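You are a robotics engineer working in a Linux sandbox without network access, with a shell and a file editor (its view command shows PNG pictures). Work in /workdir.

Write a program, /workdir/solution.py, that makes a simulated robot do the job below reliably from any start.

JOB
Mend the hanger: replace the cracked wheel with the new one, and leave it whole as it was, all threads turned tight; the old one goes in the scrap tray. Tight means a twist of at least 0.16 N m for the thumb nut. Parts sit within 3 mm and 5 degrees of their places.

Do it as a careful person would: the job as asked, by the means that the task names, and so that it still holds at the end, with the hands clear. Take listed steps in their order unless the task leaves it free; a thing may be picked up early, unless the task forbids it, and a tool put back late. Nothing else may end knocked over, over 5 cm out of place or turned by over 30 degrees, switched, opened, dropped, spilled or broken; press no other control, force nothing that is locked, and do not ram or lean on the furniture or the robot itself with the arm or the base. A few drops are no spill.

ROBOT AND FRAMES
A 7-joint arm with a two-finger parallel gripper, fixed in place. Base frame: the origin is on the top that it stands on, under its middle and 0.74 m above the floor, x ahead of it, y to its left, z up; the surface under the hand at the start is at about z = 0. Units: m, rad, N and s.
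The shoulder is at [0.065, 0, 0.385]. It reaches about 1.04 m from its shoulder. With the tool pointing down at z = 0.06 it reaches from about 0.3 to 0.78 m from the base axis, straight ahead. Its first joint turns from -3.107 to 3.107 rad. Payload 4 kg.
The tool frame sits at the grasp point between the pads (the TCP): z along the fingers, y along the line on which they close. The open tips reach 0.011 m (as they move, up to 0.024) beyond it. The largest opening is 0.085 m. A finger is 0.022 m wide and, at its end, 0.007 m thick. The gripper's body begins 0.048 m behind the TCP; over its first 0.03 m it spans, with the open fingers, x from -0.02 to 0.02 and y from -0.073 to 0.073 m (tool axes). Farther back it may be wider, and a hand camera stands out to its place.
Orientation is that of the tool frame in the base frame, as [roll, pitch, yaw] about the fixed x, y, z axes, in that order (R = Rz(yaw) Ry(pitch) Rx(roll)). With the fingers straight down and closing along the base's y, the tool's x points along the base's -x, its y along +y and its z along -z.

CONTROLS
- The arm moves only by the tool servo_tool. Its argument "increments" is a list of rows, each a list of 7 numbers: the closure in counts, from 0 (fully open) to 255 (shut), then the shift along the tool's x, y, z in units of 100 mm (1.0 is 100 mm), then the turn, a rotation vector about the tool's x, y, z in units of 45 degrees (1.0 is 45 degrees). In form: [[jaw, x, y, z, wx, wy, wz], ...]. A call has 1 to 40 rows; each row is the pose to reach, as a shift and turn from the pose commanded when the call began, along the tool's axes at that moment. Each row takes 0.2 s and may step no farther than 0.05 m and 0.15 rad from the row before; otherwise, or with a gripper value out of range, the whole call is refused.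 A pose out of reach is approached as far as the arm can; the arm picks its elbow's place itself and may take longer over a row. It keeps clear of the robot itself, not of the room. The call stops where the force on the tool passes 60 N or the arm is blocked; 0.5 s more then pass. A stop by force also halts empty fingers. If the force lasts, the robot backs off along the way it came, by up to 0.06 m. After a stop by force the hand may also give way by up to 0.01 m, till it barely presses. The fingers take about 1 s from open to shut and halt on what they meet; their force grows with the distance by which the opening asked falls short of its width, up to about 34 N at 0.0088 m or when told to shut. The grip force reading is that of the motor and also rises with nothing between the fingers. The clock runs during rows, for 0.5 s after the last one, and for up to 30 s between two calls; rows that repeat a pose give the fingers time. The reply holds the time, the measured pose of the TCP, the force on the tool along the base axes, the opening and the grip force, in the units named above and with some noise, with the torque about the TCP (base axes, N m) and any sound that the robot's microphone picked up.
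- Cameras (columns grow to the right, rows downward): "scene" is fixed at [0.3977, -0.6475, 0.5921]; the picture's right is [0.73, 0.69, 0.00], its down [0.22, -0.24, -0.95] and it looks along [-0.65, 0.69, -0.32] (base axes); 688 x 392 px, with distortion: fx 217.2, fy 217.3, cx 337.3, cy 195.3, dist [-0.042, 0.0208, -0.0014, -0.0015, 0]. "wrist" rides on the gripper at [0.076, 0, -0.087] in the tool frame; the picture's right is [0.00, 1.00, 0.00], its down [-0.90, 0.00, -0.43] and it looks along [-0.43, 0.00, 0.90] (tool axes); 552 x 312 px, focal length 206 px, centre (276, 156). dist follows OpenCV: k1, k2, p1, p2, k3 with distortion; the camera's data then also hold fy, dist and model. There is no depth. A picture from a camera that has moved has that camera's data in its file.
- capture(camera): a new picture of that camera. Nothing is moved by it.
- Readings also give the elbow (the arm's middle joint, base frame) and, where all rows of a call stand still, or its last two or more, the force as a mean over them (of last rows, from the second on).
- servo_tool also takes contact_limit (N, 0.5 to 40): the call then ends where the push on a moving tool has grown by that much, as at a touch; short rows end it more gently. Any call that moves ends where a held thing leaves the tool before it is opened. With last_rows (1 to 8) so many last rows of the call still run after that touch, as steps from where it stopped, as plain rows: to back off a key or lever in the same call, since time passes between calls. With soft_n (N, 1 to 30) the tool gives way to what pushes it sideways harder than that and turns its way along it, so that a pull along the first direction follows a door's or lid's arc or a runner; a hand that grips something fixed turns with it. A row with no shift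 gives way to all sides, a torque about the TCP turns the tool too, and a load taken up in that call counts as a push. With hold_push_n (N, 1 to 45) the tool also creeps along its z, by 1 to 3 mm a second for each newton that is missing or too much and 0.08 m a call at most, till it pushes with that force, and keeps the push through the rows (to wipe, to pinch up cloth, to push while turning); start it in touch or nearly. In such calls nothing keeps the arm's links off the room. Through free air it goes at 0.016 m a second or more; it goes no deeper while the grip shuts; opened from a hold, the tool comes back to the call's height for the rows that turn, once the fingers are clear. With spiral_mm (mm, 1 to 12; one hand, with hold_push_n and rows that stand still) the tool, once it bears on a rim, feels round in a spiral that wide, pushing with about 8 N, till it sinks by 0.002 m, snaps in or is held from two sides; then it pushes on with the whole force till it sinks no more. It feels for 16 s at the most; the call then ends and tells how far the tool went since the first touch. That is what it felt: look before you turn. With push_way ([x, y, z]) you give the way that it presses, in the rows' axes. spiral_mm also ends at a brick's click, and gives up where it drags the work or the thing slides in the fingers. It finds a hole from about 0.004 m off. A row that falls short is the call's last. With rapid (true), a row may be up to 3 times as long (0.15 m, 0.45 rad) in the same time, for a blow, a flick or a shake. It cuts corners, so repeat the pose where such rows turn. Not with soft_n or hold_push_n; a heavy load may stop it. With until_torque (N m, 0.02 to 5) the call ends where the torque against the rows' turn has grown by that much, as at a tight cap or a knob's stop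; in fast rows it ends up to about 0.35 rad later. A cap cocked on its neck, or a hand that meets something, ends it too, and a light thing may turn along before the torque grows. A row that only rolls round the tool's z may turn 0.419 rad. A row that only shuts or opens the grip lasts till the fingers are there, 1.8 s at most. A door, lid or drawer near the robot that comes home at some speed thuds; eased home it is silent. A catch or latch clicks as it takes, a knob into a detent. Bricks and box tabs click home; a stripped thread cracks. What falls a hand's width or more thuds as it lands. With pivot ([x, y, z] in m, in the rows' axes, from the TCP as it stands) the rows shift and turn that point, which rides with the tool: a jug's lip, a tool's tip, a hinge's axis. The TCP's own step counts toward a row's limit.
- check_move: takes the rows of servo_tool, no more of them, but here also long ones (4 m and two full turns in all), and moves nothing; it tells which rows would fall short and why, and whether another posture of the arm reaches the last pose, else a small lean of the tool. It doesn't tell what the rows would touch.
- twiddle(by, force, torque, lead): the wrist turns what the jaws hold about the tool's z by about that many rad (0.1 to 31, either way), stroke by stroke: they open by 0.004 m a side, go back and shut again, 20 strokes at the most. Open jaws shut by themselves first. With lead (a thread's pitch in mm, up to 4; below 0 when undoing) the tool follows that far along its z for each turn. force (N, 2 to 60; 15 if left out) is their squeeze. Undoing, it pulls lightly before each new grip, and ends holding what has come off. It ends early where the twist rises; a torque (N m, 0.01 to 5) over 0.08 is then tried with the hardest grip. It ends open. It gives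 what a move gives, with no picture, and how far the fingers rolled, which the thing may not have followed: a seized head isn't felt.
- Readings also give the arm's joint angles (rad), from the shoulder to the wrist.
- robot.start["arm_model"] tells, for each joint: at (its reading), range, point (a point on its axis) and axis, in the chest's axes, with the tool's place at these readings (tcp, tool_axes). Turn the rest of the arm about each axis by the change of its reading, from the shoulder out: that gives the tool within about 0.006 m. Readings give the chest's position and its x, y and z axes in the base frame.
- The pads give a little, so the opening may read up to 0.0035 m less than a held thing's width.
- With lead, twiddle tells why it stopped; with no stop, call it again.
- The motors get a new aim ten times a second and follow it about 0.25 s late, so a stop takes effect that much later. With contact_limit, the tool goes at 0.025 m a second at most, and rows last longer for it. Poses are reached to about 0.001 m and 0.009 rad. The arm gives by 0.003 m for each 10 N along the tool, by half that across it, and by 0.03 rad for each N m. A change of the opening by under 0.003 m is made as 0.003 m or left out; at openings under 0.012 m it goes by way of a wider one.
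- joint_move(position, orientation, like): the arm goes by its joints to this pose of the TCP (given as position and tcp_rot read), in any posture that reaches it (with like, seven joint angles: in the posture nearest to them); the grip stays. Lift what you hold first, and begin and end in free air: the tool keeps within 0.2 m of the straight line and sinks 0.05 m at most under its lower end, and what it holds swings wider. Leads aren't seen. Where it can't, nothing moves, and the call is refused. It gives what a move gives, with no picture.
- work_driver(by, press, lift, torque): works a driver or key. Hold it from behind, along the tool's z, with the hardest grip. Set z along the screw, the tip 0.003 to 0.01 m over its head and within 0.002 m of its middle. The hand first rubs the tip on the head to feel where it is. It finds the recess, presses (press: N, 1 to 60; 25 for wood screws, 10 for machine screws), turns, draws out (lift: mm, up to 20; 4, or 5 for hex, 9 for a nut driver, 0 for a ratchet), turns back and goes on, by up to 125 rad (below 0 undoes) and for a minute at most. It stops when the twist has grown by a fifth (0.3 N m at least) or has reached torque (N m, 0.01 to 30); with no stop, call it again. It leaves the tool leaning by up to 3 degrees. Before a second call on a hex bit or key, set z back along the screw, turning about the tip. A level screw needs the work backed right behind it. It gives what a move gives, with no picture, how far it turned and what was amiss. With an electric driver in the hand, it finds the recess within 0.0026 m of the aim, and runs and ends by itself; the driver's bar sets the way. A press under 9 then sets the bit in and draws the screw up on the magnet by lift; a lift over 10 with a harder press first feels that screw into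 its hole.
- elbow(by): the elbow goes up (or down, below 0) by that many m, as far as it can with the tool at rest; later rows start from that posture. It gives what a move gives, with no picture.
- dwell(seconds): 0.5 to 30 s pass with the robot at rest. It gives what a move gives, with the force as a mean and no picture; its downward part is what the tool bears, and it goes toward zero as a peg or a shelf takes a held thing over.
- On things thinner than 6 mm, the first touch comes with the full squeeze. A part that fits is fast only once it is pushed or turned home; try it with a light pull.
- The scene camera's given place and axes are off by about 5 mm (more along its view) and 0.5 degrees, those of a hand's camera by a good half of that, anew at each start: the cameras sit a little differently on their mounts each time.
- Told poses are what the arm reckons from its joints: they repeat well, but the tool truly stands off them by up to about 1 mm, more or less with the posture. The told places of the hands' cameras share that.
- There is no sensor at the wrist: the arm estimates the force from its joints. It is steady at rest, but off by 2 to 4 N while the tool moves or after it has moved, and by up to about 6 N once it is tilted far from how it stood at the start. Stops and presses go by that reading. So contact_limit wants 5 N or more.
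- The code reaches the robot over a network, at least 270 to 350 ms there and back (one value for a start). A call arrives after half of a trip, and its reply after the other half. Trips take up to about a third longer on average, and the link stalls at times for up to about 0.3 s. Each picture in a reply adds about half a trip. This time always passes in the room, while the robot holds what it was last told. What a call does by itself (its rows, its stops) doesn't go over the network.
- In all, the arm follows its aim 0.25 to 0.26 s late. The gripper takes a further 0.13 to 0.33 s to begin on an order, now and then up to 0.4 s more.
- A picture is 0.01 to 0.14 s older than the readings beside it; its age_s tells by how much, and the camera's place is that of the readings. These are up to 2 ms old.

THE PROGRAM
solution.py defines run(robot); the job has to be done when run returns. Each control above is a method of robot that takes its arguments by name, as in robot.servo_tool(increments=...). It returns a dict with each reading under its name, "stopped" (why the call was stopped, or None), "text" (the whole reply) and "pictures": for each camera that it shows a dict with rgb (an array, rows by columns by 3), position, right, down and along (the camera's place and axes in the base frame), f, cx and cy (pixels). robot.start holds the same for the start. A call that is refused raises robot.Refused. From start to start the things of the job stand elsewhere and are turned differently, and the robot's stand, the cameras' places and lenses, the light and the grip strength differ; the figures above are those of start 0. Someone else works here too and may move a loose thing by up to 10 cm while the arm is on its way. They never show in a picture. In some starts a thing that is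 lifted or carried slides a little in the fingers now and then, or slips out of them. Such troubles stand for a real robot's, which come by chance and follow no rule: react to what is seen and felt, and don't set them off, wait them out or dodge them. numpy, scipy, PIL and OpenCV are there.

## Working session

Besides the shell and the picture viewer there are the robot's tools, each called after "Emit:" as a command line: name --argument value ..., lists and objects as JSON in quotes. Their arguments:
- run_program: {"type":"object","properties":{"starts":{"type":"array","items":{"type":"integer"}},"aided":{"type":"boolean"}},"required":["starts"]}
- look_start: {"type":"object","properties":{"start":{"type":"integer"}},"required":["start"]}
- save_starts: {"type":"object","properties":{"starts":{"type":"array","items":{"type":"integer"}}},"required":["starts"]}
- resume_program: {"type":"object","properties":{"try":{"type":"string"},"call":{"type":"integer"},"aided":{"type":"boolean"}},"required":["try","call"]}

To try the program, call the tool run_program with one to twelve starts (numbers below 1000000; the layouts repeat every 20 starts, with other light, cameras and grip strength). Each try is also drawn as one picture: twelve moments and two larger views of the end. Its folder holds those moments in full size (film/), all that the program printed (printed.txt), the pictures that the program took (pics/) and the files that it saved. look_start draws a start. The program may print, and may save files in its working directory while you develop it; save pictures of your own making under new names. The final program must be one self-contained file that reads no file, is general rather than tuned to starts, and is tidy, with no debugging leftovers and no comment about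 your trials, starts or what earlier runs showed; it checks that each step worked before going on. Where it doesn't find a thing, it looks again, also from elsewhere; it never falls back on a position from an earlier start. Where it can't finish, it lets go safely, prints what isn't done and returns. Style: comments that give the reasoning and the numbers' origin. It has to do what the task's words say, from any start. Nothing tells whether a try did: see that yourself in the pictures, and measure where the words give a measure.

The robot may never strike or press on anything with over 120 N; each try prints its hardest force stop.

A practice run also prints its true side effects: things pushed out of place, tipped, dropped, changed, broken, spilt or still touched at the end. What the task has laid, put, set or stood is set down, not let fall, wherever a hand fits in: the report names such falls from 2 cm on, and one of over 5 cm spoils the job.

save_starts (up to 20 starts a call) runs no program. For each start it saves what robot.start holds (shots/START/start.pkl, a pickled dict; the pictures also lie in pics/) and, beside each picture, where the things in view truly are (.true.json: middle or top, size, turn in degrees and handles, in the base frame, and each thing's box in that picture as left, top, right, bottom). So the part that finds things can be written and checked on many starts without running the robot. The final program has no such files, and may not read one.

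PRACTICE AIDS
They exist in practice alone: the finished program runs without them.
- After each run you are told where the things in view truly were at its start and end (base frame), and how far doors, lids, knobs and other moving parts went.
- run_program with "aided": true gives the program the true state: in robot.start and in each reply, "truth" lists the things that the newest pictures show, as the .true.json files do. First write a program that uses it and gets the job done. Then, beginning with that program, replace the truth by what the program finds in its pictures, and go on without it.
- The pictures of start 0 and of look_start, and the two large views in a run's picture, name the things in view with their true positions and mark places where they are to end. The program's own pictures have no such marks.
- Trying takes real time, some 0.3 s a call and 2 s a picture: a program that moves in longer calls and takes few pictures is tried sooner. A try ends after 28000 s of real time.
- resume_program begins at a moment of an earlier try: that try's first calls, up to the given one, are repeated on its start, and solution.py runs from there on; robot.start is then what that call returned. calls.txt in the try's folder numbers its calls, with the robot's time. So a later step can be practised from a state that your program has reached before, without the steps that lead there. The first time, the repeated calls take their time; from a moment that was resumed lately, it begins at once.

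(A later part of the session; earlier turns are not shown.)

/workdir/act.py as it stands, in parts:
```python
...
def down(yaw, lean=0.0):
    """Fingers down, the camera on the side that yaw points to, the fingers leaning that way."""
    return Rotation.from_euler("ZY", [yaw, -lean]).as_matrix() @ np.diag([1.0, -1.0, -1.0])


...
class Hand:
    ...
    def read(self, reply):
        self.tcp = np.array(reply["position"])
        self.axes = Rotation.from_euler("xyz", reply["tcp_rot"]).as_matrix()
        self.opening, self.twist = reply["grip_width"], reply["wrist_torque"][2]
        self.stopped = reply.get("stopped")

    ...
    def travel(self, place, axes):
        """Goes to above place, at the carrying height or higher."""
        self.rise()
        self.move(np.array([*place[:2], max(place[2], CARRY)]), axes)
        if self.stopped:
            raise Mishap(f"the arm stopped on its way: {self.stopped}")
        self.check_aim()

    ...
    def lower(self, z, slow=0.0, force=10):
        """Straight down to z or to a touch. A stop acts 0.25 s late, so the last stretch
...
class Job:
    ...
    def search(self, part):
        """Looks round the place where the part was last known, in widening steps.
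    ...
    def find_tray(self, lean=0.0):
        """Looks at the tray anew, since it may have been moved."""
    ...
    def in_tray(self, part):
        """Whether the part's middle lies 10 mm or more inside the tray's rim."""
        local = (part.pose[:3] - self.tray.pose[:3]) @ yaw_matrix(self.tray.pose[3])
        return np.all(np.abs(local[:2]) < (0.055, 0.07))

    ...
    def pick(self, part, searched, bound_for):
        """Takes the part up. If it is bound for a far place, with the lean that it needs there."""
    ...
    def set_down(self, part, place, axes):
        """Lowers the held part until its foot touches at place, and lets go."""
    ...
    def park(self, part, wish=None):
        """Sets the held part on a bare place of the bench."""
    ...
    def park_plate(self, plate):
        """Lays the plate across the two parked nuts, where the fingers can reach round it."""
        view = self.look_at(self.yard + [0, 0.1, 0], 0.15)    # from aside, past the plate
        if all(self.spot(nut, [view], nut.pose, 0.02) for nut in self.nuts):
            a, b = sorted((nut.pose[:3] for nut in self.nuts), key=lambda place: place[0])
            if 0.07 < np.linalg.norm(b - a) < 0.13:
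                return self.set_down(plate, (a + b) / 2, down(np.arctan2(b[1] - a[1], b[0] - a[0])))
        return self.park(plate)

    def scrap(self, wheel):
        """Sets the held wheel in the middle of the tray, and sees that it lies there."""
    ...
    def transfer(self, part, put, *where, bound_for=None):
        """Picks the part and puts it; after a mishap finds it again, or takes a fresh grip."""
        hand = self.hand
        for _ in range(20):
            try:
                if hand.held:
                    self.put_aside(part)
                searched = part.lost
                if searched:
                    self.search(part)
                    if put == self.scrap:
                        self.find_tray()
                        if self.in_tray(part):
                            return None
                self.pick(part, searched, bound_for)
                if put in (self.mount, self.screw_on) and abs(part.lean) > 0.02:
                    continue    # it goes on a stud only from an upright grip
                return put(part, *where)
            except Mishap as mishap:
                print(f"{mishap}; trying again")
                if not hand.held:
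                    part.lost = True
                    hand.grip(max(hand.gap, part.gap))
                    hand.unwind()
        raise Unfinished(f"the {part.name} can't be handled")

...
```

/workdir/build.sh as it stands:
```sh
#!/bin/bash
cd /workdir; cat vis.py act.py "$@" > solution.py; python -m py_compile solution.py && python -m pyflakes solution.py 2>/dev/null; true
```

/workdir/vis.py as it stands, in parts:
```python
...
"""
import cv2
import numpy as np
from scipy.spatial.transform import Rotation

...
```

```bash
cd /workdir && python - <<'E'
v=open('vis.py').read(); a=open('act.py').read()
def rep(s,old,new):
    assert s.count(old)==1,(s.count(old),old); return s.replace(old,new)
a=rep(a,'''        if hand.held:
            try:
                self.park(hand.held)
            except Mishap:
                if hand.held:
                    hand.lower(0.02, slow=0.016)
''','''        if hand.held:
            with suppress(Mishap):
                self.park(hand.held)
        if hand.held:    # no bare place: down to the first touch, so that it doesn't fall
            with suppress(Mishap):
                hand.travel(hand.aim * [1, 1, 0], hand.aim_axes)
                hand.lower(0.02, slow=0.016)
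''')
v=rep(v,'''import cv2
import numpy as np
''','''from contextlib import suppress

import cv2
import numpy as np
''')
a=rep(a,'''                if searched:
                    self.search(part)
                    if put == self.scrap:
                        self.find_tray()
                        if self.in_tray(part):
                            return None
                self.pick(part, searched, bound_for)
                if put in (self.mount, self.screw_on) and abs(part.lean) > 0.02:
                    continue    # it goes on a stud only from an upright grip
                return put(part, *where)
''','''                if searched:
                    self.search(part)
                if searched and put == self.scrap:
                    self.find_tray()
                    if self.in_tray(part):
                        return    # it has come to lie where it belongs
                self.pick(part, searched, bound_for)
                if put in (self.mount, self.screw_on) and abs(part.lean) > 0.02:
                    continue    # it goes on a stud only from an upright grip
                put(part, *where)
                return
''')
a=rep(a,'''                return self.set_down(plate, (a + b) / 2, down(np.arctan2(b[1] - a[1], b[0] - a[0])))
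        return self.park(plate)
''','''                self.set_down(plate, (a + b) / 2, down(np.arctan2(b[1] - a[1], b[0] - a[0])))
                return
        self.park(plate)
''')
open('vis.py','w').write(v); open('act.py','w').write(a)
E
./build.sh; awk 'length>110{print FILENAME": "FNR}' solution.py; wc -l solution.py; grep -n "truth\|open(\|pickle\|\.start\b" solution.py; grep -n "#" solution.py | grep -i "start\|trial\|tried\|run \|earlier\|seed"; sed -n 322,336p solution.py; sed -n '/def screw_on/,$p' solution.py
```

```text
1044 solution.py
364:        self.read(robot.start)
68:NUT_TOP_LOOSE = 0.091    # a nut that rests on the start of the thread, 7.3 turns up
    dips = (1 - light / cv2.morphologyEx(light, cv2.MORPH_CLOSE, np.ones((1, 9))))[:, 180:360]
    away = (centre - view.place) * [1, 1, 0]
    behind_stud = ring @ away > 0.7 * np.linalg.norm(away)
    return np.median(np.max(dips * seen * ~behind_stud, axis=1))


# ------------------------------------------------------------------------------ the arm

CARRY = 0.125    # TCP height at which the finger tips and a held part clear the nuts by 18 mm
SHUT = 0.0
TIGHT = 0.16     # N m: the least twist that the job asks of a nut
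STROKE = 4.6     # the wrist rolls 3.05 rad either way; this keeps 0.75 rad from its stops


def down(yaw, lean=0.0):
    def screw_on(self, nut, stud):
        """Starts the held nut on its thread, runs it down and tightens it."""
        hand = self.hand
        hand.travel(stud, down(self.hanger[3]))
        hand.roll(hand.wound() - STROKE / 2, SHUT)
        self.slide_on(nut, stud, NUT_TOP_LOOSE, down(azimuth(stud) + STROKE / 2))
        hand.roll(STROKE, SHUT, hold_push_n=5)
        if not hand.is_anchored():
            hand.unwind()
            raise Mishap("the nut didn't catch the thread")
        hand.held, nut.mounted = None, True
        nut.pose = np.array([*stud[:2], NUT_TOP, 0])
        lowest = self.grip_place(nut, down(0))[2]
        for stroke in range(1, 18):
            place = np.array([*stud[:2], max(hand.tcp[2], lowest + 0.001)])
            hand.roll(hand.wound() - STROKE / 2, nut.gap, place)
            # The seat is a hard stop, six turns (eight strokes) down, and is met slowly. The
            # twist that the arm reckons wavers by 0.15 N m, so only a rise of 0.4 N m ends a stroke.
            hand.roll(STROKE, SHUT, place - PITCH * STROKE / (2 * PI) * UP,
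                      rate=0.41 if stroke < 7 else 0.125, until_torque=0.4)
            if (hand.stopped or stroke > 8) and self.tighten(nut):
                break
        else:
            raise Unfinished("a nut doesn't get tight")
        hand.unwind()
        # A nut that jammed on its way would feel tight too, but stand higher.
        view = self.look_at(nut.pose, 0.05)
        seen = self.spot(nut, [view], stud, 0, NUT_TOP + np.arange(-0.002, 0.012, 0.001), least=0.4)
        if not seen or nut.pose[2] > NUT_TOP + 0.003:
            raise Mishap("the nut isn't down on the plate")

    def tighten(self, nut):
        """Turns on in small steps until the nut bears hard on the plate. Says if it does.

        The twist reading can drift by 0.5 N m as the wrist rolls, so the proof is in the fingers.
        A nut that still turns lets them settle on its flats; one that stands pries them open with
        its ten corners, by up to 2 mm. That takes up to 0.9 N m, which the thread bears.
        """
        hand = self.hand
        hand.roll(hand.wound() - 0.6, nut.gap, np.array([*nut.pose[:2], hand.aim[2]]))
        hand.grip(SHUT)
        narrowest, pried = hand.opening, False
        for _ in range(20):    # 1.2 rad: nearly two corners
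            hand.roll(0.06, SHUT)
            narrowest = min(narrowest, hand.opening)
            pried = hand.opening > narrowest + 0.0006    # the opening reads in steps of 0.4 mm
            if pried:
                break
        loaded = hand.twist
        hand.grip(nut.gap)
        twist = loaded - hand.twist    # letting go on the spot shows the drift
        tight = pried and twist > 2 * TIGHT
        if tight:
            print(f"a nut bore a twist of {twist:.2f} N m")
        return tight

    # -------------------------------------------------------------------------- the whole

    def transfer(self, part, put, *where, bound_for=None):
        """Picks the part and puts it; after a mishap finds it again, or takes a fresh grip."""
        hand = self.hand
        for _ in range(20):
            try:
                if hand.held:
                    self.put_aside(part)
                searched = part.lost
                if searched:
                    self.search(part)
                if searched and put == self.scrap:
                    self.find_tray()
                    if self.in_tray(part):
                        return    # it has come to lie where it belongs
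                self.pick(part, searched, bound_for)
                if put in (self.mount, self.screw_on) and abs(part.lean) > 0.02:
                    continue    # it goes on a stud only from an upright grip
                put(part, *where)
                return
            except Mishap as mishap:
                print(f"{mishap}; trying again")
                if not hand.held:
                    part.lost = True
                    hand.grip(max(hand.gap, part.gap))
                    hand.unwind()
        raise Unfinished(f"the {part.name} can't be handled")

    def done(self):
        print("done:", self.steps.pop(0))

    def mend(self):
        new_wheel = self.survey()
        self.done()
        self.nuts = [self.add("nut", NUT, stud, NUT_TOP) for stud in self.studs]
        for nut, x in zip(self.nuts, (0.01, -0.09)):
            self.transfer(nut, self.park, self.yard + [x, 0, 0])
        self.done()
        plate = self.add("cover plate", PLATE, self.hanger, PLATE_TOP)
        self.transfer(plate, self.park_plate)
        self.done()
        stud, sound_stud = self.cracked_stud()
        self.add("sound wheel", NEW_WHEEL, sound_stud, WHEEL_TOP)
        self.add("other spacer", SPACER, sound_stud, SPACER_TOP)
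        old_wheel = self.add("cracked wheel", OLD_WHEEL, stud, WHEEL_TOP)
        spacer = self.add("spacer", SPACER, stud, SPACER_TOP)
        self.transfer(spacer, self.park)
        self.done()
        self.transfer(old_wheel, self.scrap, bound_for=self.tray)
        self.done()
        for part, seat, top in ((new_wheel, stud, WHEEL_TOP), (spacer, stud, SPACER_TOP),
                                (plate, self.on_hanger(0, 0), PLATE_TOP)):
            self.transfer(part, self.mount, seat, top)
            self.done()
        for nut, stud in zip(self.nuts, self.studs):
            self.transfer(nut, self.screw_on, stud)
        self.done()

    def withdraw(self):
        """Sets down whatever is still held, and takes the open hand up and away."""
        hand = self.hand
        if hand.held:
            with suppress(Mishap):
                self.park(hand.held)
        if hand.held:    # no bare place: down to the first touch, so that it doesn't fall
            with suppress(Mishap):
                hand.travel(hand.aim * [1, 1, 0], hand.aim_axes)
                hand.lower(0.02, slow=0.016)
        hand.release(min(hand.opening + 0.015, 0.085))
        hand.move(np.array([*hand.aim[:2], max(hand.aim[2], 0.22)]))


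def run(robot):
    job = Job(robot)
    try:
        job.mend()
    except (Mishap, Unfinished, robot.Refused) as trouble:
        print(f"Stopped: {trouble}. Not done: {'; '.join(job.steps)}.")
    job.withdraw()
```

```bash
cd /workdir && python - <<'E'
a=open('act.py').read()
old='''            # The seat is a hard stop, six turns (eight strokes) down, and is met slowly. The
            # twist that the arm reckons wavers by 0.15 N m, so only a rise of 0.4 N m ends a stroke.
'''
new='''            # The seat is a hard stop, six turns (eight strokes) after the thread takes, and is met
            # slowly. The twist that the arm reckons wavers, so only a rise of 0.4 N m ends a stroke.
'''
assert a.count(old)==1
open('act.py','w').write(a.replace(old,new))
E
./build.sh; cp solution.py final_v5.py; md5sum solution.py
```

```text
6ba248c3a5f34e67435dc59fe3bbf9f7  solution.py
```

Emit:
run_program --starts '[400,401,402,403,404,405,406,407,408,409,410,411]'

```text
start 400: the program ran to its end; ended at 815 s after 299 calls; force stops 0; side effects: none; picture: runs/026_start400/film.png
truly, at the start (base frame, m): wheel middle [0.245, 0.24, 0.039], turned 0.0 degrees; wheel middle [0.493, 0.279, 0.009], turned -136.0 degrees; hanger cover plate middle [0.3, 0.24, 0.063], turned 0.0 degrees; thumb nut middle [0.245, 0.24, 0.074], turned 0.0 degrees; thumb nut middle [0.355, 0.24, 0.074], turned 0.0 degrees; cracked wheel middle [0.355, 0.24, 0.039], turned 0.0 degrees; scrap top [0.641, 0.259, 0.004], turned -15.0 degrees; leaflet middle [0.407, 0.537, 0.133], turned 2.0 degrees; plate rest middle [0.04, 0.35, 0.01], turned 0.0 degrees
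truly, at the end (base frame, m): wheel middle [0.245, 0.24, 0.039], turned 0.0 degrees; wheel middle [0.355, 0.24, 0.039], turned -136.0 degrees; hanger cover plate middle [0.3, 0.24, 0.063], turned 0.0 degrees; thumb nut middle [0.245, 0.24, 0.074], turned -110.0 degrees; thumb nut middle [0.355, 0.24, 0.074], turned -122.0 degrees; cracked wheel middle [0.642, 0.26, 0.013], turned -6.0 degrees; scrap top [0.641, 0.259, 0.004], turned -15.0 degrees; plate rest middle [0.04, 0.35, 0.01], turned 0.0 degrees; leaflet middle [0.407, 0.537, 0.133], turned 2.0 degrees; scrap tray middle [0.641, 0.259, 0.018], turned -15.0 degrees
done: find the hanger, the new wheel and the tray
the nut slipped out of the fingers; trying again
the fingers missed the nut; trying again
done: take off the nuts
done: take off the cover plate
done: take off the spacer
done: put the cracked wheel in the tray
done: fit the new wheel
done: fit the spacer
done: fit the cover plate
a nut bore a twist of 0.59 N m
a nut bore a twist of 0.61 N m
done: screw on and tighten the nuts

start 401: the program ran to its end; ended at 758 s after 266 calls; force stops 0; side effects: none; picture: runs/026_start401/film.png
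truly, at the start (base frame, m): steel spacer middle [0.445, 0.24, 0.054], turned 0.0 degrees; wheel middle [0.445, 0.24, 0.039], turned 0.0 degrees; wheel middle [0.694, 0.136, 0.009], turned -18.0 degrees; hanger cover plate middle [0.5, 0.24, 0.063], turned 0.0 degrees; thumb nut middle [0.445, 0.24, 0.074], turned 0.0 degrees; thumb nut middle [0.555, 0.24, 0.074], turned 0.0 degrees; cracked wheel middle [0.555, 0.24, 0.039], turned 0.0 degrees; scrap top [0.815, 0.323, 0.004], turned -11.0 degrees; leaflet middle [0.429, 0.532, 0.133], turned 4.0 degrees; plate rest middle [0.24, 0.35, 0.01], turned 0.0 degrees
truly, at the end (base frame, m): steel spacer middle [0.445, 0.24, 0.054], turned 0.0 degrees; wheel middle [0.445, 0.24, 0.039], turned 0.0 degrees; wheel middle [0.555, 0.239, 0.039], turned -17.0 degrees; hanger cover plate middle [0.5, 0.24, 0.063], turned 0.0 degrees; thumb nut middle [0.445, 0.24, 0.074], turned -130.0 degrees; thumb nut middle [0.555, 0.24, 0.074], turned -90.0 degrees; cracked wheel middle [0.814, 0.323, 0.013], turned -3.0 degrees; scrap top [0.815, 0.323, 0.004], turned -11.0 degrees; leaflet middle [0.429, 0.532, 0.133], turned 4.0 degrees; plate rest middle [0.24, 0.35, 0.01], turned 0.0 degrees; scrap tray middle [0.815, 0.323, 0.018], turned -11.0 degrees
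done: find the hanger, the new wheel and the tray
done: take off the nuts
done: take off the cover plate
done: take off the spacer
done: put the cracked wheel in the tray
done: fit the new wheel
done: fit the spacer
done: fit the cover plate
a nut bore a twist of 0.46 N m
a nut bore a twist of 0.53 N m
done: screw on and tighten the nuts

start 402: the program ran to its end; ended at 763 s after 275 calls; force stops 0; side effects: none; picture: runs/026_start402/film.png
truly, at the start (base frame, m): wheel middle [0.395, 0.09, 0.039], turned 0.0 degrees; wheel middle [0.673, 0.175, 0.009], turned 144.0 degrees; hanger cover plate middle [0.45, 0.09, 0.063], turned 0.0 degrees; thumb nut middle [0.395, 0.09, 0.074], turned 0.0 degrees; thumb nut middle [0.505, 0.09, 0.074], turned 0.0 degrees; cracked wheel middle [0.505, 0.09, 0.039], turned 0.0 degrees; scrap top [0.701, 0.003, 0.004], turned -20.0 degrees; leaflet middle [0.468, 0.374, 0.133], turned 2.0 degrees; plate rest middle [0.19, 0.2, 0.01], turned 0.0 degrees
truly, at the end (base frame, m): wheel middle [0.395, 0.09, 0.039], turned 0.0 degrees; wheel middle [0.505, 0.09, 0.039], turned 144.0 degrees; hanger cover plate middle [0.45, 0.09, 0.063], turned -1.0 degrees; thumb nut middle [0.395, 0.09, 0.074], turned -113.0 degrees; thumb nut middle [0.505, 0.09, 0.074], turned -105.0 degrees; cracked wheel middle [0.702, 0.003, 0.013], turned 0.0 degrees; scrap top [0.701, 0.003, 0.004], turned -20.0 degrees; leaflet middle [0.468, 0.374, 0.133], turned 2.0 degrees; plate rest middle [0.19, 0.2, 0.01], turned 0.0 degrees; scrap tray middle [0.701, 0.003, 0.018], turned -20.0 degrees
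done: find the hanger, the new wheel and the tray
done: take off the nuts
done: take off the cover plate
done: take off the spacer
done: put the cracked wheel in the tray
done: fit the new wheel
done: fit the spacer
done: fit the cover plate
a nut bore a twist of 0.40 N m
a nut bore a twist of 0.63 N m
done: screw on and tighten the nuts

start 403: the program ran to its end; ended at 805 s after 276 calls; force stops 0; side effects: none; picture: runs/026_start403/film.png
truly, at the start (base frame, m): wheel middle [0.395, 0.29, 0.039], turned 0.0 degrees; wheel middle [0.674, 0.304, 0.009], turned 47.0 degrees; hanger cover plate middle [0.45, 0.29, 0.063], turned 0.0 degrees; thumb nut middle [0.395, 0.29, 0.074], turned 0.0 degrees; thumb nut middle [0.505, 0.29, 0.074], turned 0.0 degrees; cracked wheel middle [0.505, 0.29, 0.039], turned 0.0 degrees; scrap top [0.805, 0.369, 0.004], turned -4.0 degrees
truly, at the end (base frame, m): wheel middle [0.395, 0.29, 0.039], turned 0.0 degrees; wheel middle [0.505, 0.29, 0.039], turned 20.0 degrees; hanger cover plate middle [0.45, 0.29, 0.063], turned 0.0 degrees; thumb nut middle [0.395, 0.29, 0.074], turned -121.0 degrees; thumb nut middle [0.505, 0.29, 0.074], turned -129.0 degrees; cracked wheel middle [0.803, 0.37, 0.013], turned -10.0 degrees; scrap top [0.805, 0.369, 0.004], turned -4.0 degrees; plate rest middle [0.19, 0.4, 0.01], turned 0.0 degrees; leaflet middle [0.432, 0.591, 0.133], turned 4.0 degrees
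done: find the hanger, the new wheel and the tray
done: take off the nuts
done: take off the cover plate
done: take off the spacer
done: put the cracked wheel in the tray
done: fit the new wheel
done: fit the spacer
done: fit the cover plate
a nut bore a twist of 0.47 N m
a nut bore a twist of 0.57 N m
done: screw on and tighten the nuts

start 404: the program ran to its end; ended at 749 s after 286 calls; force stops 0; side effects: none; picture: runs/026_start404/film.png
truly, at the start (base frame, m): wheel middle [0.345, 0.14, 0.039], turned 0.0 degrees; wheel middle [0.642, 0.021, 0.009], turned -148.0 degrees; hanger cover plate middle [0.4, 0.14, 0.063], turned 0.0 degrees; thumb nut middle [0.345, 0.14, 0.074], turned 0.0 degrees; thumb nut middle [0.455, 0.14, 0.074], turned 0.0 degrees; cracked wheel middle [0.455, 0.14, 0.039], turned 0.0 degrees; scrap top [0.656, 0.209, 0.004], turned -17.0 degrees; leaflet middle [0.403, 0.473, 0.133], turned 0.0 degrees; plate rest middle [0.14, 0.25, 0.01], turned 0.0 degrees; scrap tray middle [0.656, 0.209, 0.018], turned -17.0 degrees
truly, at the end (base frame, m): wheel middle [0.345, 0.14, 0.039], turned 0.0 degrees; wheel middle [0.455, 0.139, 0.039], turned -148.0 degrees; hanger cover plate middle [0.4, 0.139, 0.063], turned 0.0 degrees; thumb nut middle [0.345, 0.14, 0.074], turned 0.0 degrees; thumb nut middle [0.455, 0.14, 0.074], turned -98.0 degrees; cracked wheel middle [0.657, 0.209, 0.013], turned 0.0 degrees; scrap top [0.656, 0.209, 0.004], turned -17.0 degrees; plate rest middle [0.14, 0.25, 0.01], turned 0.0 degrees; leaflet middle [0.403, 0.473, 0.133], turned 0.0 degrees; scrap tray middle [0.656, 0.209, 0.018], turned -17.0 degrees
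done: find the hanger, the new wheel and the tray
done: take off the nuts
done: take off the cover plate
done: take off the spacer
done: put the cracked wheel in the tray
something keeps the fingers from the new wheel; trying again
done: fit the new wheel
done: fit the spacer
done: fit the cover plate
a nut bore a twist of 0.55 N m
a nut bore a twist of 0.69 N m
done: screw on and tighten the nuts

start 405: the program ran to its end; ended at 767 s after 275 calls; force stops 0; side effects: none; picture: runs/026_start405/film.png
truly, at the start (base frame, m): wheel middle [0.395, 0.14, 0.039], turned 0.0 degrees; wheel middle [0.604, 0.132, 0.009], turned -23.0 degrees; hanger cover plate middle [0.45, 0.14, 0.063], turned 0.0 degrees; thumb nut middle [0.395, 0.14, 0.074], turned 0.0 degrees; thumb nut middle [0.505, 0.14, 0.074], turned 0.0 degrees; cracked wheel middle [0.505, 0.14, 0.039], turned 0.0 degrees; scrap top [0.761, 0.172, 0.004], turned 39.0 degrees; leaflet middle [0.465, 0.456, 0.133], turned -5.0 degrees; scrap tray middle [0.761, 0.172, 0.018], turned 39.0 degrees; plate rest middle [0.19, 0.25, 0.01], turned 0.0 degrees
truly, at the end (base frame, m): wheel middle [0.395, 0.14, 0.039], turned 0.0 degrees; wheel middle [0.505, 0.139, 0.039], turned -23.0 degrees; hanger cover plate middle [0.45, 0.14, 0.063], turned 0.0 degrees; thumb nut middle [0.395, 0.14, 0.074], turned -96.0 degrees; thumb nut middle [0.505, 0.14, 0.074], turned -99.0 degrees; cracked wheel middle [0.762, 0.173, 0.013], turned -3.0 degrees; scrap top [0.761, 0.172, 0.004], turned 39.0 degrees; plate rest middle [0.19, 0.25, 0.01], turned 0.0 degrees; leaflet middle [0.465, 0.456, 0.133], turned -5.0 degrees; scrap tray middle [0.761, 0.172, 0.018], turned 39.0 degrees
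done: find the hanger, the new wheel and the tray
done: take off the nuts
done: take off the cover plate
done: take off the spacer
done: put the cracked wheel in the tray
done: fit the new wheel
done: fit the spacer
done: fit the cover plate
a nut bore a twist of 0.46 N m
a nut bore a twist of 0.57 N m
done: screw on and tighten the nuts

start 406: the program ran to its end; ended at 834 s after 311 calls; force stops 0; side effects: none; picture: runs/026_start406/film.png
truly, at the start (base frame, m): wheel middle [0.445, 0.19, 0.039], turned 0.0 degrees; wheel middle [0.612, 0.046, 0.009], turned 126.0 degrees; hanger cover plate middle [0.5, 0.19, 0.063], turned 0.0 degrees; thumb nut middle [0.445, 0.19, 0.074], turned 0.0 degrees; thumb nut middle [0.555, 0.19, 0.074], turned 0.0 degrees; cracked wheel middle [0.555, 0.19, 0.039], turned 0.0 degrees; scrap top [0.808, 0.236, 0.004], turned 137.0 degrees
truly, at the end (base frame, m): wheel middle [0.445, 0.19, 0.039], turned 0.0 degrees; wheel middle [0.555, 0.19, 0.039], turned 126.0 degrees; hanger cover plate middle [0.499, 0.191, 0.062], turned 0.0 degrees; thumb nut middle [0.445, 0.19, 0.074], turned -90.0 degrees; thumb nut middle [0.555, 0.19, 0.074], turned -96.0 degrees; cracked wheel middle [0.807, 0.237, 0.013], turned -2.0 degrees; scrap top [0.808, 0.236, 0.004], turned 137.0 degrees; plate rest middle [0.24, 0.3, 0.01], turned 0.0 degrees; leaflet middle [0.544, 0.472, 0.133], turned 5.0 degrees; scrap tray middle [0.808, 0.236, 0.018], turned 137.0 degrees
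done: find the hanger, the new wheel and the tray
done: take off the nuts
done: take off the cover plate
done: take off the spacer
done: put the cracked wheel in the tray
done: fit the new wheel
done: fit the spacer
done: fit the cover plate
a nut bore a twist of 0.83 N m
a nut bore a twist of 1.00 N m
done: screw on and tighten the nuts

start 407: the program ran to its end; ended at 742 s after 270 calls; force stops 0; side effects: none; picture: runs/026_start407/film.png
truly, at the start (base frame, m): wheel middle [0.395, 0.14, 0.039], turned 0.0 degrees; wheel middle [0.635, 0.181, 0.009], turned -122.0 degrees; hanger cover plate middle [0.45, 0.14, 0.063], turned 0.0 degrees; thumb nut middle [0.395, 0.14, 0.074], turned 0.0 degrees; thumb nut middle [0.505, 0.14, 0.074], turned 0.0 degrees; cracked wheel middle [0.505, 0.14, 0.039], turned 0.0 degrees; scrap top [0.767, 0.159, 0.004], turned -8.0 degrees; scrap tray middle [0.767, 0.159, 0.018], turned -8.0 degrees
truly, at the end (base frame, m): wheel middle [0.395, 0.14, 0.039], turned 0.0 degrees; wheel middle [0.505, 0.14, 0.039], turned -123.0 degrees; hanger cover plate middle [0.45, 0.14, 0.062], turned 0.0 degrees; thumb nut middle [0.395, 0.14, 0.074], turned -139.0 degrees; thumb nut middle [0.505, 0.14, 0.074], turned -117.0 degrees; cracked wheel middle [0.767, 0.159, 0.013], turned -4.0 degrees; scrap top [0.767, 0.159, 0.004], turned -8.0 degrees; plate rest middle [0.19, 0.25, 0.01], turned 0.0 degrees; leaflet middle [0.502, 0.435, 0.133], turned 3.0 degrees; scrap tray middle [0.767, 0.159, 0.018], turned -8.0 degrees
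done: find the hanger, the new wheel and the tray
done: take off the nuts
done: take off the cover plate
done: take off the spacer
done: put the cracked wheel in the tray
done: fit the new wheel
done: fit the spacer
done: fit the cover plate
a nut bore a twist of 0.82 N m
a nut bore a twist of 0.60 N m
done: screw on and tighten the nuts

start 408: the program ran to its end; ended at 756 s after 287 calls; force stops 0; side effects: none; picture: runs/026_start408/film.png
truly, at the start (base frame, m): wheel middle [0.295, 0.24, 0.039], turned 0.0 degrees; wheel middle [0.541, 0.161, 0.009], turned -53.0 degrees; hanger cover plate middle [0.35, 0.24, 0.063], turned 0.0 degrees; thumb nut middle [0.295, 0.24, 0.074], turned 0.0 degrees; thumb nut middle [0.405, 0.24, 0.074], turned 0.0 degrees; cracked wheel middle [0.405, 0.24, 0.039], turned 0.0 degrees; scrap top [0.598, 0.315, 0.004], turned 177.0 degrees; leaflet middle [0.345, 0.559, 0.133], turned 4.0 degrees; plate rest middle [0.09, 0.35, 0.01], turned 0.0 degrees; scrap tray middle [0.598, 0.315, 0.018], turned 177.0 degrees
truly, at the end (base frame, m): wheel middle [0.295, 0.24, 0.039], turned 0.0 degrees; wheel middle [0.405, 0.24, 0.039], turned -53.0 degrees; hanger cover plate middle [0.35, 0.241, 0.063], turned 0.0 degrees; thumb nut middle [0.295, 0.24, 0.074], turned -149.0 degrees; thumb nut middle [0.405, 0.24, 0.074], turned -128.0 degrees; cracked wheel middle [0.598, 0.316, 0.013], turned 0.0 degrees; scrap top [0.598, 0.315, 0.004], turned 177.0 degrees; plate rest middle [0.09, 0.35, 0.01], turned 0.0 degrees; leaflet middle [0.345, 0.559, 0.133], turned 4.0 degrees; scrap tray middle [0.598, 0.315, 0.018], turned 177.0 degrees
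done: find the hanger, the new wheel and the tray
done: take off the nuts
done: take off the cover plate
done: take off the spacer
done: put the cracked wheel in the tray
done: fit the new wheel
the fingers missed the spacer; trying again
done: fit the spacer
done: fit the cover plate
a nut bore a twist of 0.63 N m
a nut bore a twist of 0.61 N m
done: screw on and tighten the nuts

start 409: the program ran to its end; ended at 972 s after 365 calls; force stops 0; side effects: none; picture: runs/026_start409/film.png
truly, at the start (base frame, m): wheel middle [0.345, 0.14, 0.039], turned 0.0 degrees; wheel middle [0.591, 0.025, 0.009], turned -179.0 degrees; hanger cover plate middle [0.4, 0.14, 0.063], turned 0.0 degrees; thumb nut middle [0.345, 0.14, 0.074], turned 0.0 degrees; thumb nut middle [0.455, 0.14, 0.074], turned 0.0 degrees; cracked wheel middle [0.455, 0.14, 0.039], turned 0.0 degrees; scrap top [0.643, 0.213, 0.004], turned -85.0 degrees; scrap tray middle [0.643, 0.213, 0.018], turned -85.0 degrees
truly, at the end (base frame, m): wheel middle [0.345, 0.14, 0.039], turned 0.0 degrees; wheel middle [0.455, 0.14, 0.039], turned 176.0 degrees; hanger cover plate middle [0.4, 0.141, 0.063], turned 0.0 degrees; thumb nut middle [0.345, 0.14, 0.074], turned -142.0 degrees; thumb nut middle [0.455, 0.14, 0.074], turned 19.0 degrees; cracked wheel middle [0.646, 0.213, 0.013], turned 0.0 degrees; scrap top [0.643, 0.213, 0.004], turned -85.0 degrees; plate rest middle [0.14, 0.25, 0.01], turned 0.0 degrees; leaflet middle [0.443, 0.444, 0.133], turned -8.0 degrees; scrap tray middle [0.643, 0.213, 0.018], turned -85.0 degrees
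done: find the hanger, the new wheel and the tray
the nut slipped out of the fingers; trying again
done: take off the nuts
done: take off the cover plate
done: take off the spacer
done: put the cracked wheel in the tray
the fingers missed the new wheel; trying again
done: fit the new wheel
done: fit the spacer
the cover plate isn't where it was; trying again
the cover plate slipped out of the fingers; trying again
the fingers missed the cover plate; trying again
something keeps the fingers from the cover plate; trying again
done: fit the cover plate
a nut bore a twist of 0.66 N m
a nut bore a twist of 0.68 N m
done: screw on and tighten the nuts

start 410: the program ran to its end; ended at 777 s after 289 calls; force stops 0; side effects: none; picture: runs/026_start410/film.png
truly, at the start (base frame, m): wheel middle [0.245, 0.19, 0.039], turned 0.0 degrees; wheel middle [0.478, 0.069, 0.009], turned 66.0 degrees; hanger cover plate middle [0.3, 0.19, 0.063], turned 0.0 degrees; thumb nut middle [0.245, 0.19, 0.074], turned 0.0 degrees; thumb nut middle [0.355, 0.19, 0.074], turned 0.0 degrees; cracked wheel middle [0.355, 0.19, 0.039], turned 0.0 degrees; scrap top [0.597, 0.282, 0.004], turned 121.0 degrees; leaflet middle [0.243, 0.465, 0.133], turned 4.0 degrees
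truly, at the end (base frame, m): wheel middle [0.245, 0.19, 0.039], turned 0.0 degrees; wheel middle [0.355, 0.19, 0.039], turned 66.0 degrees; hanger cover plate middle [0.3, 0.19, 0.063], turned 0.0 degrees; thumb nut middle [0.245, 0.19, 0.074], turned -129.0 degrees; thumb nut middle [0.355, 0.19, 0.074], turned -129.0 degrees; cracked wheel middle [0.599, 0.283, 0.013], turned 0.0 degrees; scrap top [0.597, 0.282, 0.004], turned 121.0 degrees; leaflet middle [0.243, 0.465, 0.133], turned 4.0 degrees; plate rest middle [0.04, 0.3, 0.01], turned 0.0 degrees; scrap tray middle [0.597, 0.282, 0.018], turned 121.0 degrees
done: find the hanger, the new wheel and the tray
done: take off the nuts
done: take off the cover plate
done: take off the spacer
done: put the cracked wheel in the tray
done: fit the new wheel
done: fit the spacer
done: fit the cover plate
a nut bore a twist of 0.58 N m
a nut bore a twist of 0.63 N m
done: screw on and tighten the nuts

start 411: the program ran to its end; ended at 753 s after 265 calls; force stops 0; side effects: none; picture: runs/026_start411/film.png
truly, at the start (base frame, m): wheel middle [0.395, 0.19, 0.039], turned 0.0 degrees; wheel middle [0.591, 0.034, 0.009], turned 13.0 degrees; hanger cover plate middle [0.45, 0.19, 0.063], turned 0.0 degrees; thumb nut middle [0.395, 0.19, 0.074], turned 0.0 degrees; thumb nut middle [0.505, 0.19, 0.074], turned 0.0 degrees; cracked wheel middle [0.505, 0.19, 0.039], turned 0.0 degrees; scrap top [0.722, 0.127, 0.004], turned 13.0 degrees; leaflet middle [0.548, 0.47, 0.133], turned -4.0 degrees; plate rest middle [0.19, 0.3, 0.01], turned 0.0 degrees; scrap tray middle [0.722, 0.127, 0.018], turned 13.0 degrees
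truly, at the end (base frame, m): wheel middle [0.395, 0.19, 0.039], turned 0.0 degrees; wheel middle [0.505, 0.19, 0.039], turned 13.0 degrees; hanger cover plate middle [0.45, 0.19, 0.062], turned 0.0 degrees; thumb nut middle [0.395, 0.19, 0.074], turned -11.0 degrees; thumb nut middle [0.505, 0.19, 0.074], turned -95.0 degrees; cracked wheel middle [0.723, 0.128, 0.013], turned 0.0 degrees; scrap top [0.722, 0.127, 0.004], turned 13.0 degrees; plate rest middle [0.19, 0.3, 0.01], turned 0.0 degrees; leaflet middle [0.548, 0.47, 0.133], turned -4.0 degrees; scrap tray middle [0.722, 0.127, 0.018], turned 13.0 degrees
done: find the hanger, the new wheel and the tray
done: take off the nuts
done: take off the cover plate
done: take off the spacer
done: put the cracked wheel in the tray
done: fit the new wheel
done: fit the spacer
done: fit the cover plate
a nut bore a twist of 0.58 N m
a nut bore a twist of 0.70 N m
done: screw on and tighten the nuts
```

```bash
cd /workdir && md5sum solution.py final_v5.py && wc -l solution.py && ls runs | tail -15 && ls runs/026_start409 && grep -n -i -E "truth|open\(|pickle|imread|start0|trial" solution.py
```

```text
6ba248c3a5f34e67435dc59fe3bbf9f7  solution.py
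6ba248c3a5f34e67435dc59fe3bbf9f7  final_v5.py
1044 solution.py
025_start367
025_start368
025_start369
026_start400
026_start401
026_start402
026_start403
026_start404
026_start405
026_start406
026_start407
026_start408
026_start409
026_start410
026_start411
calls.txt
film
film.png
pics
printed.txt
solution.py
```

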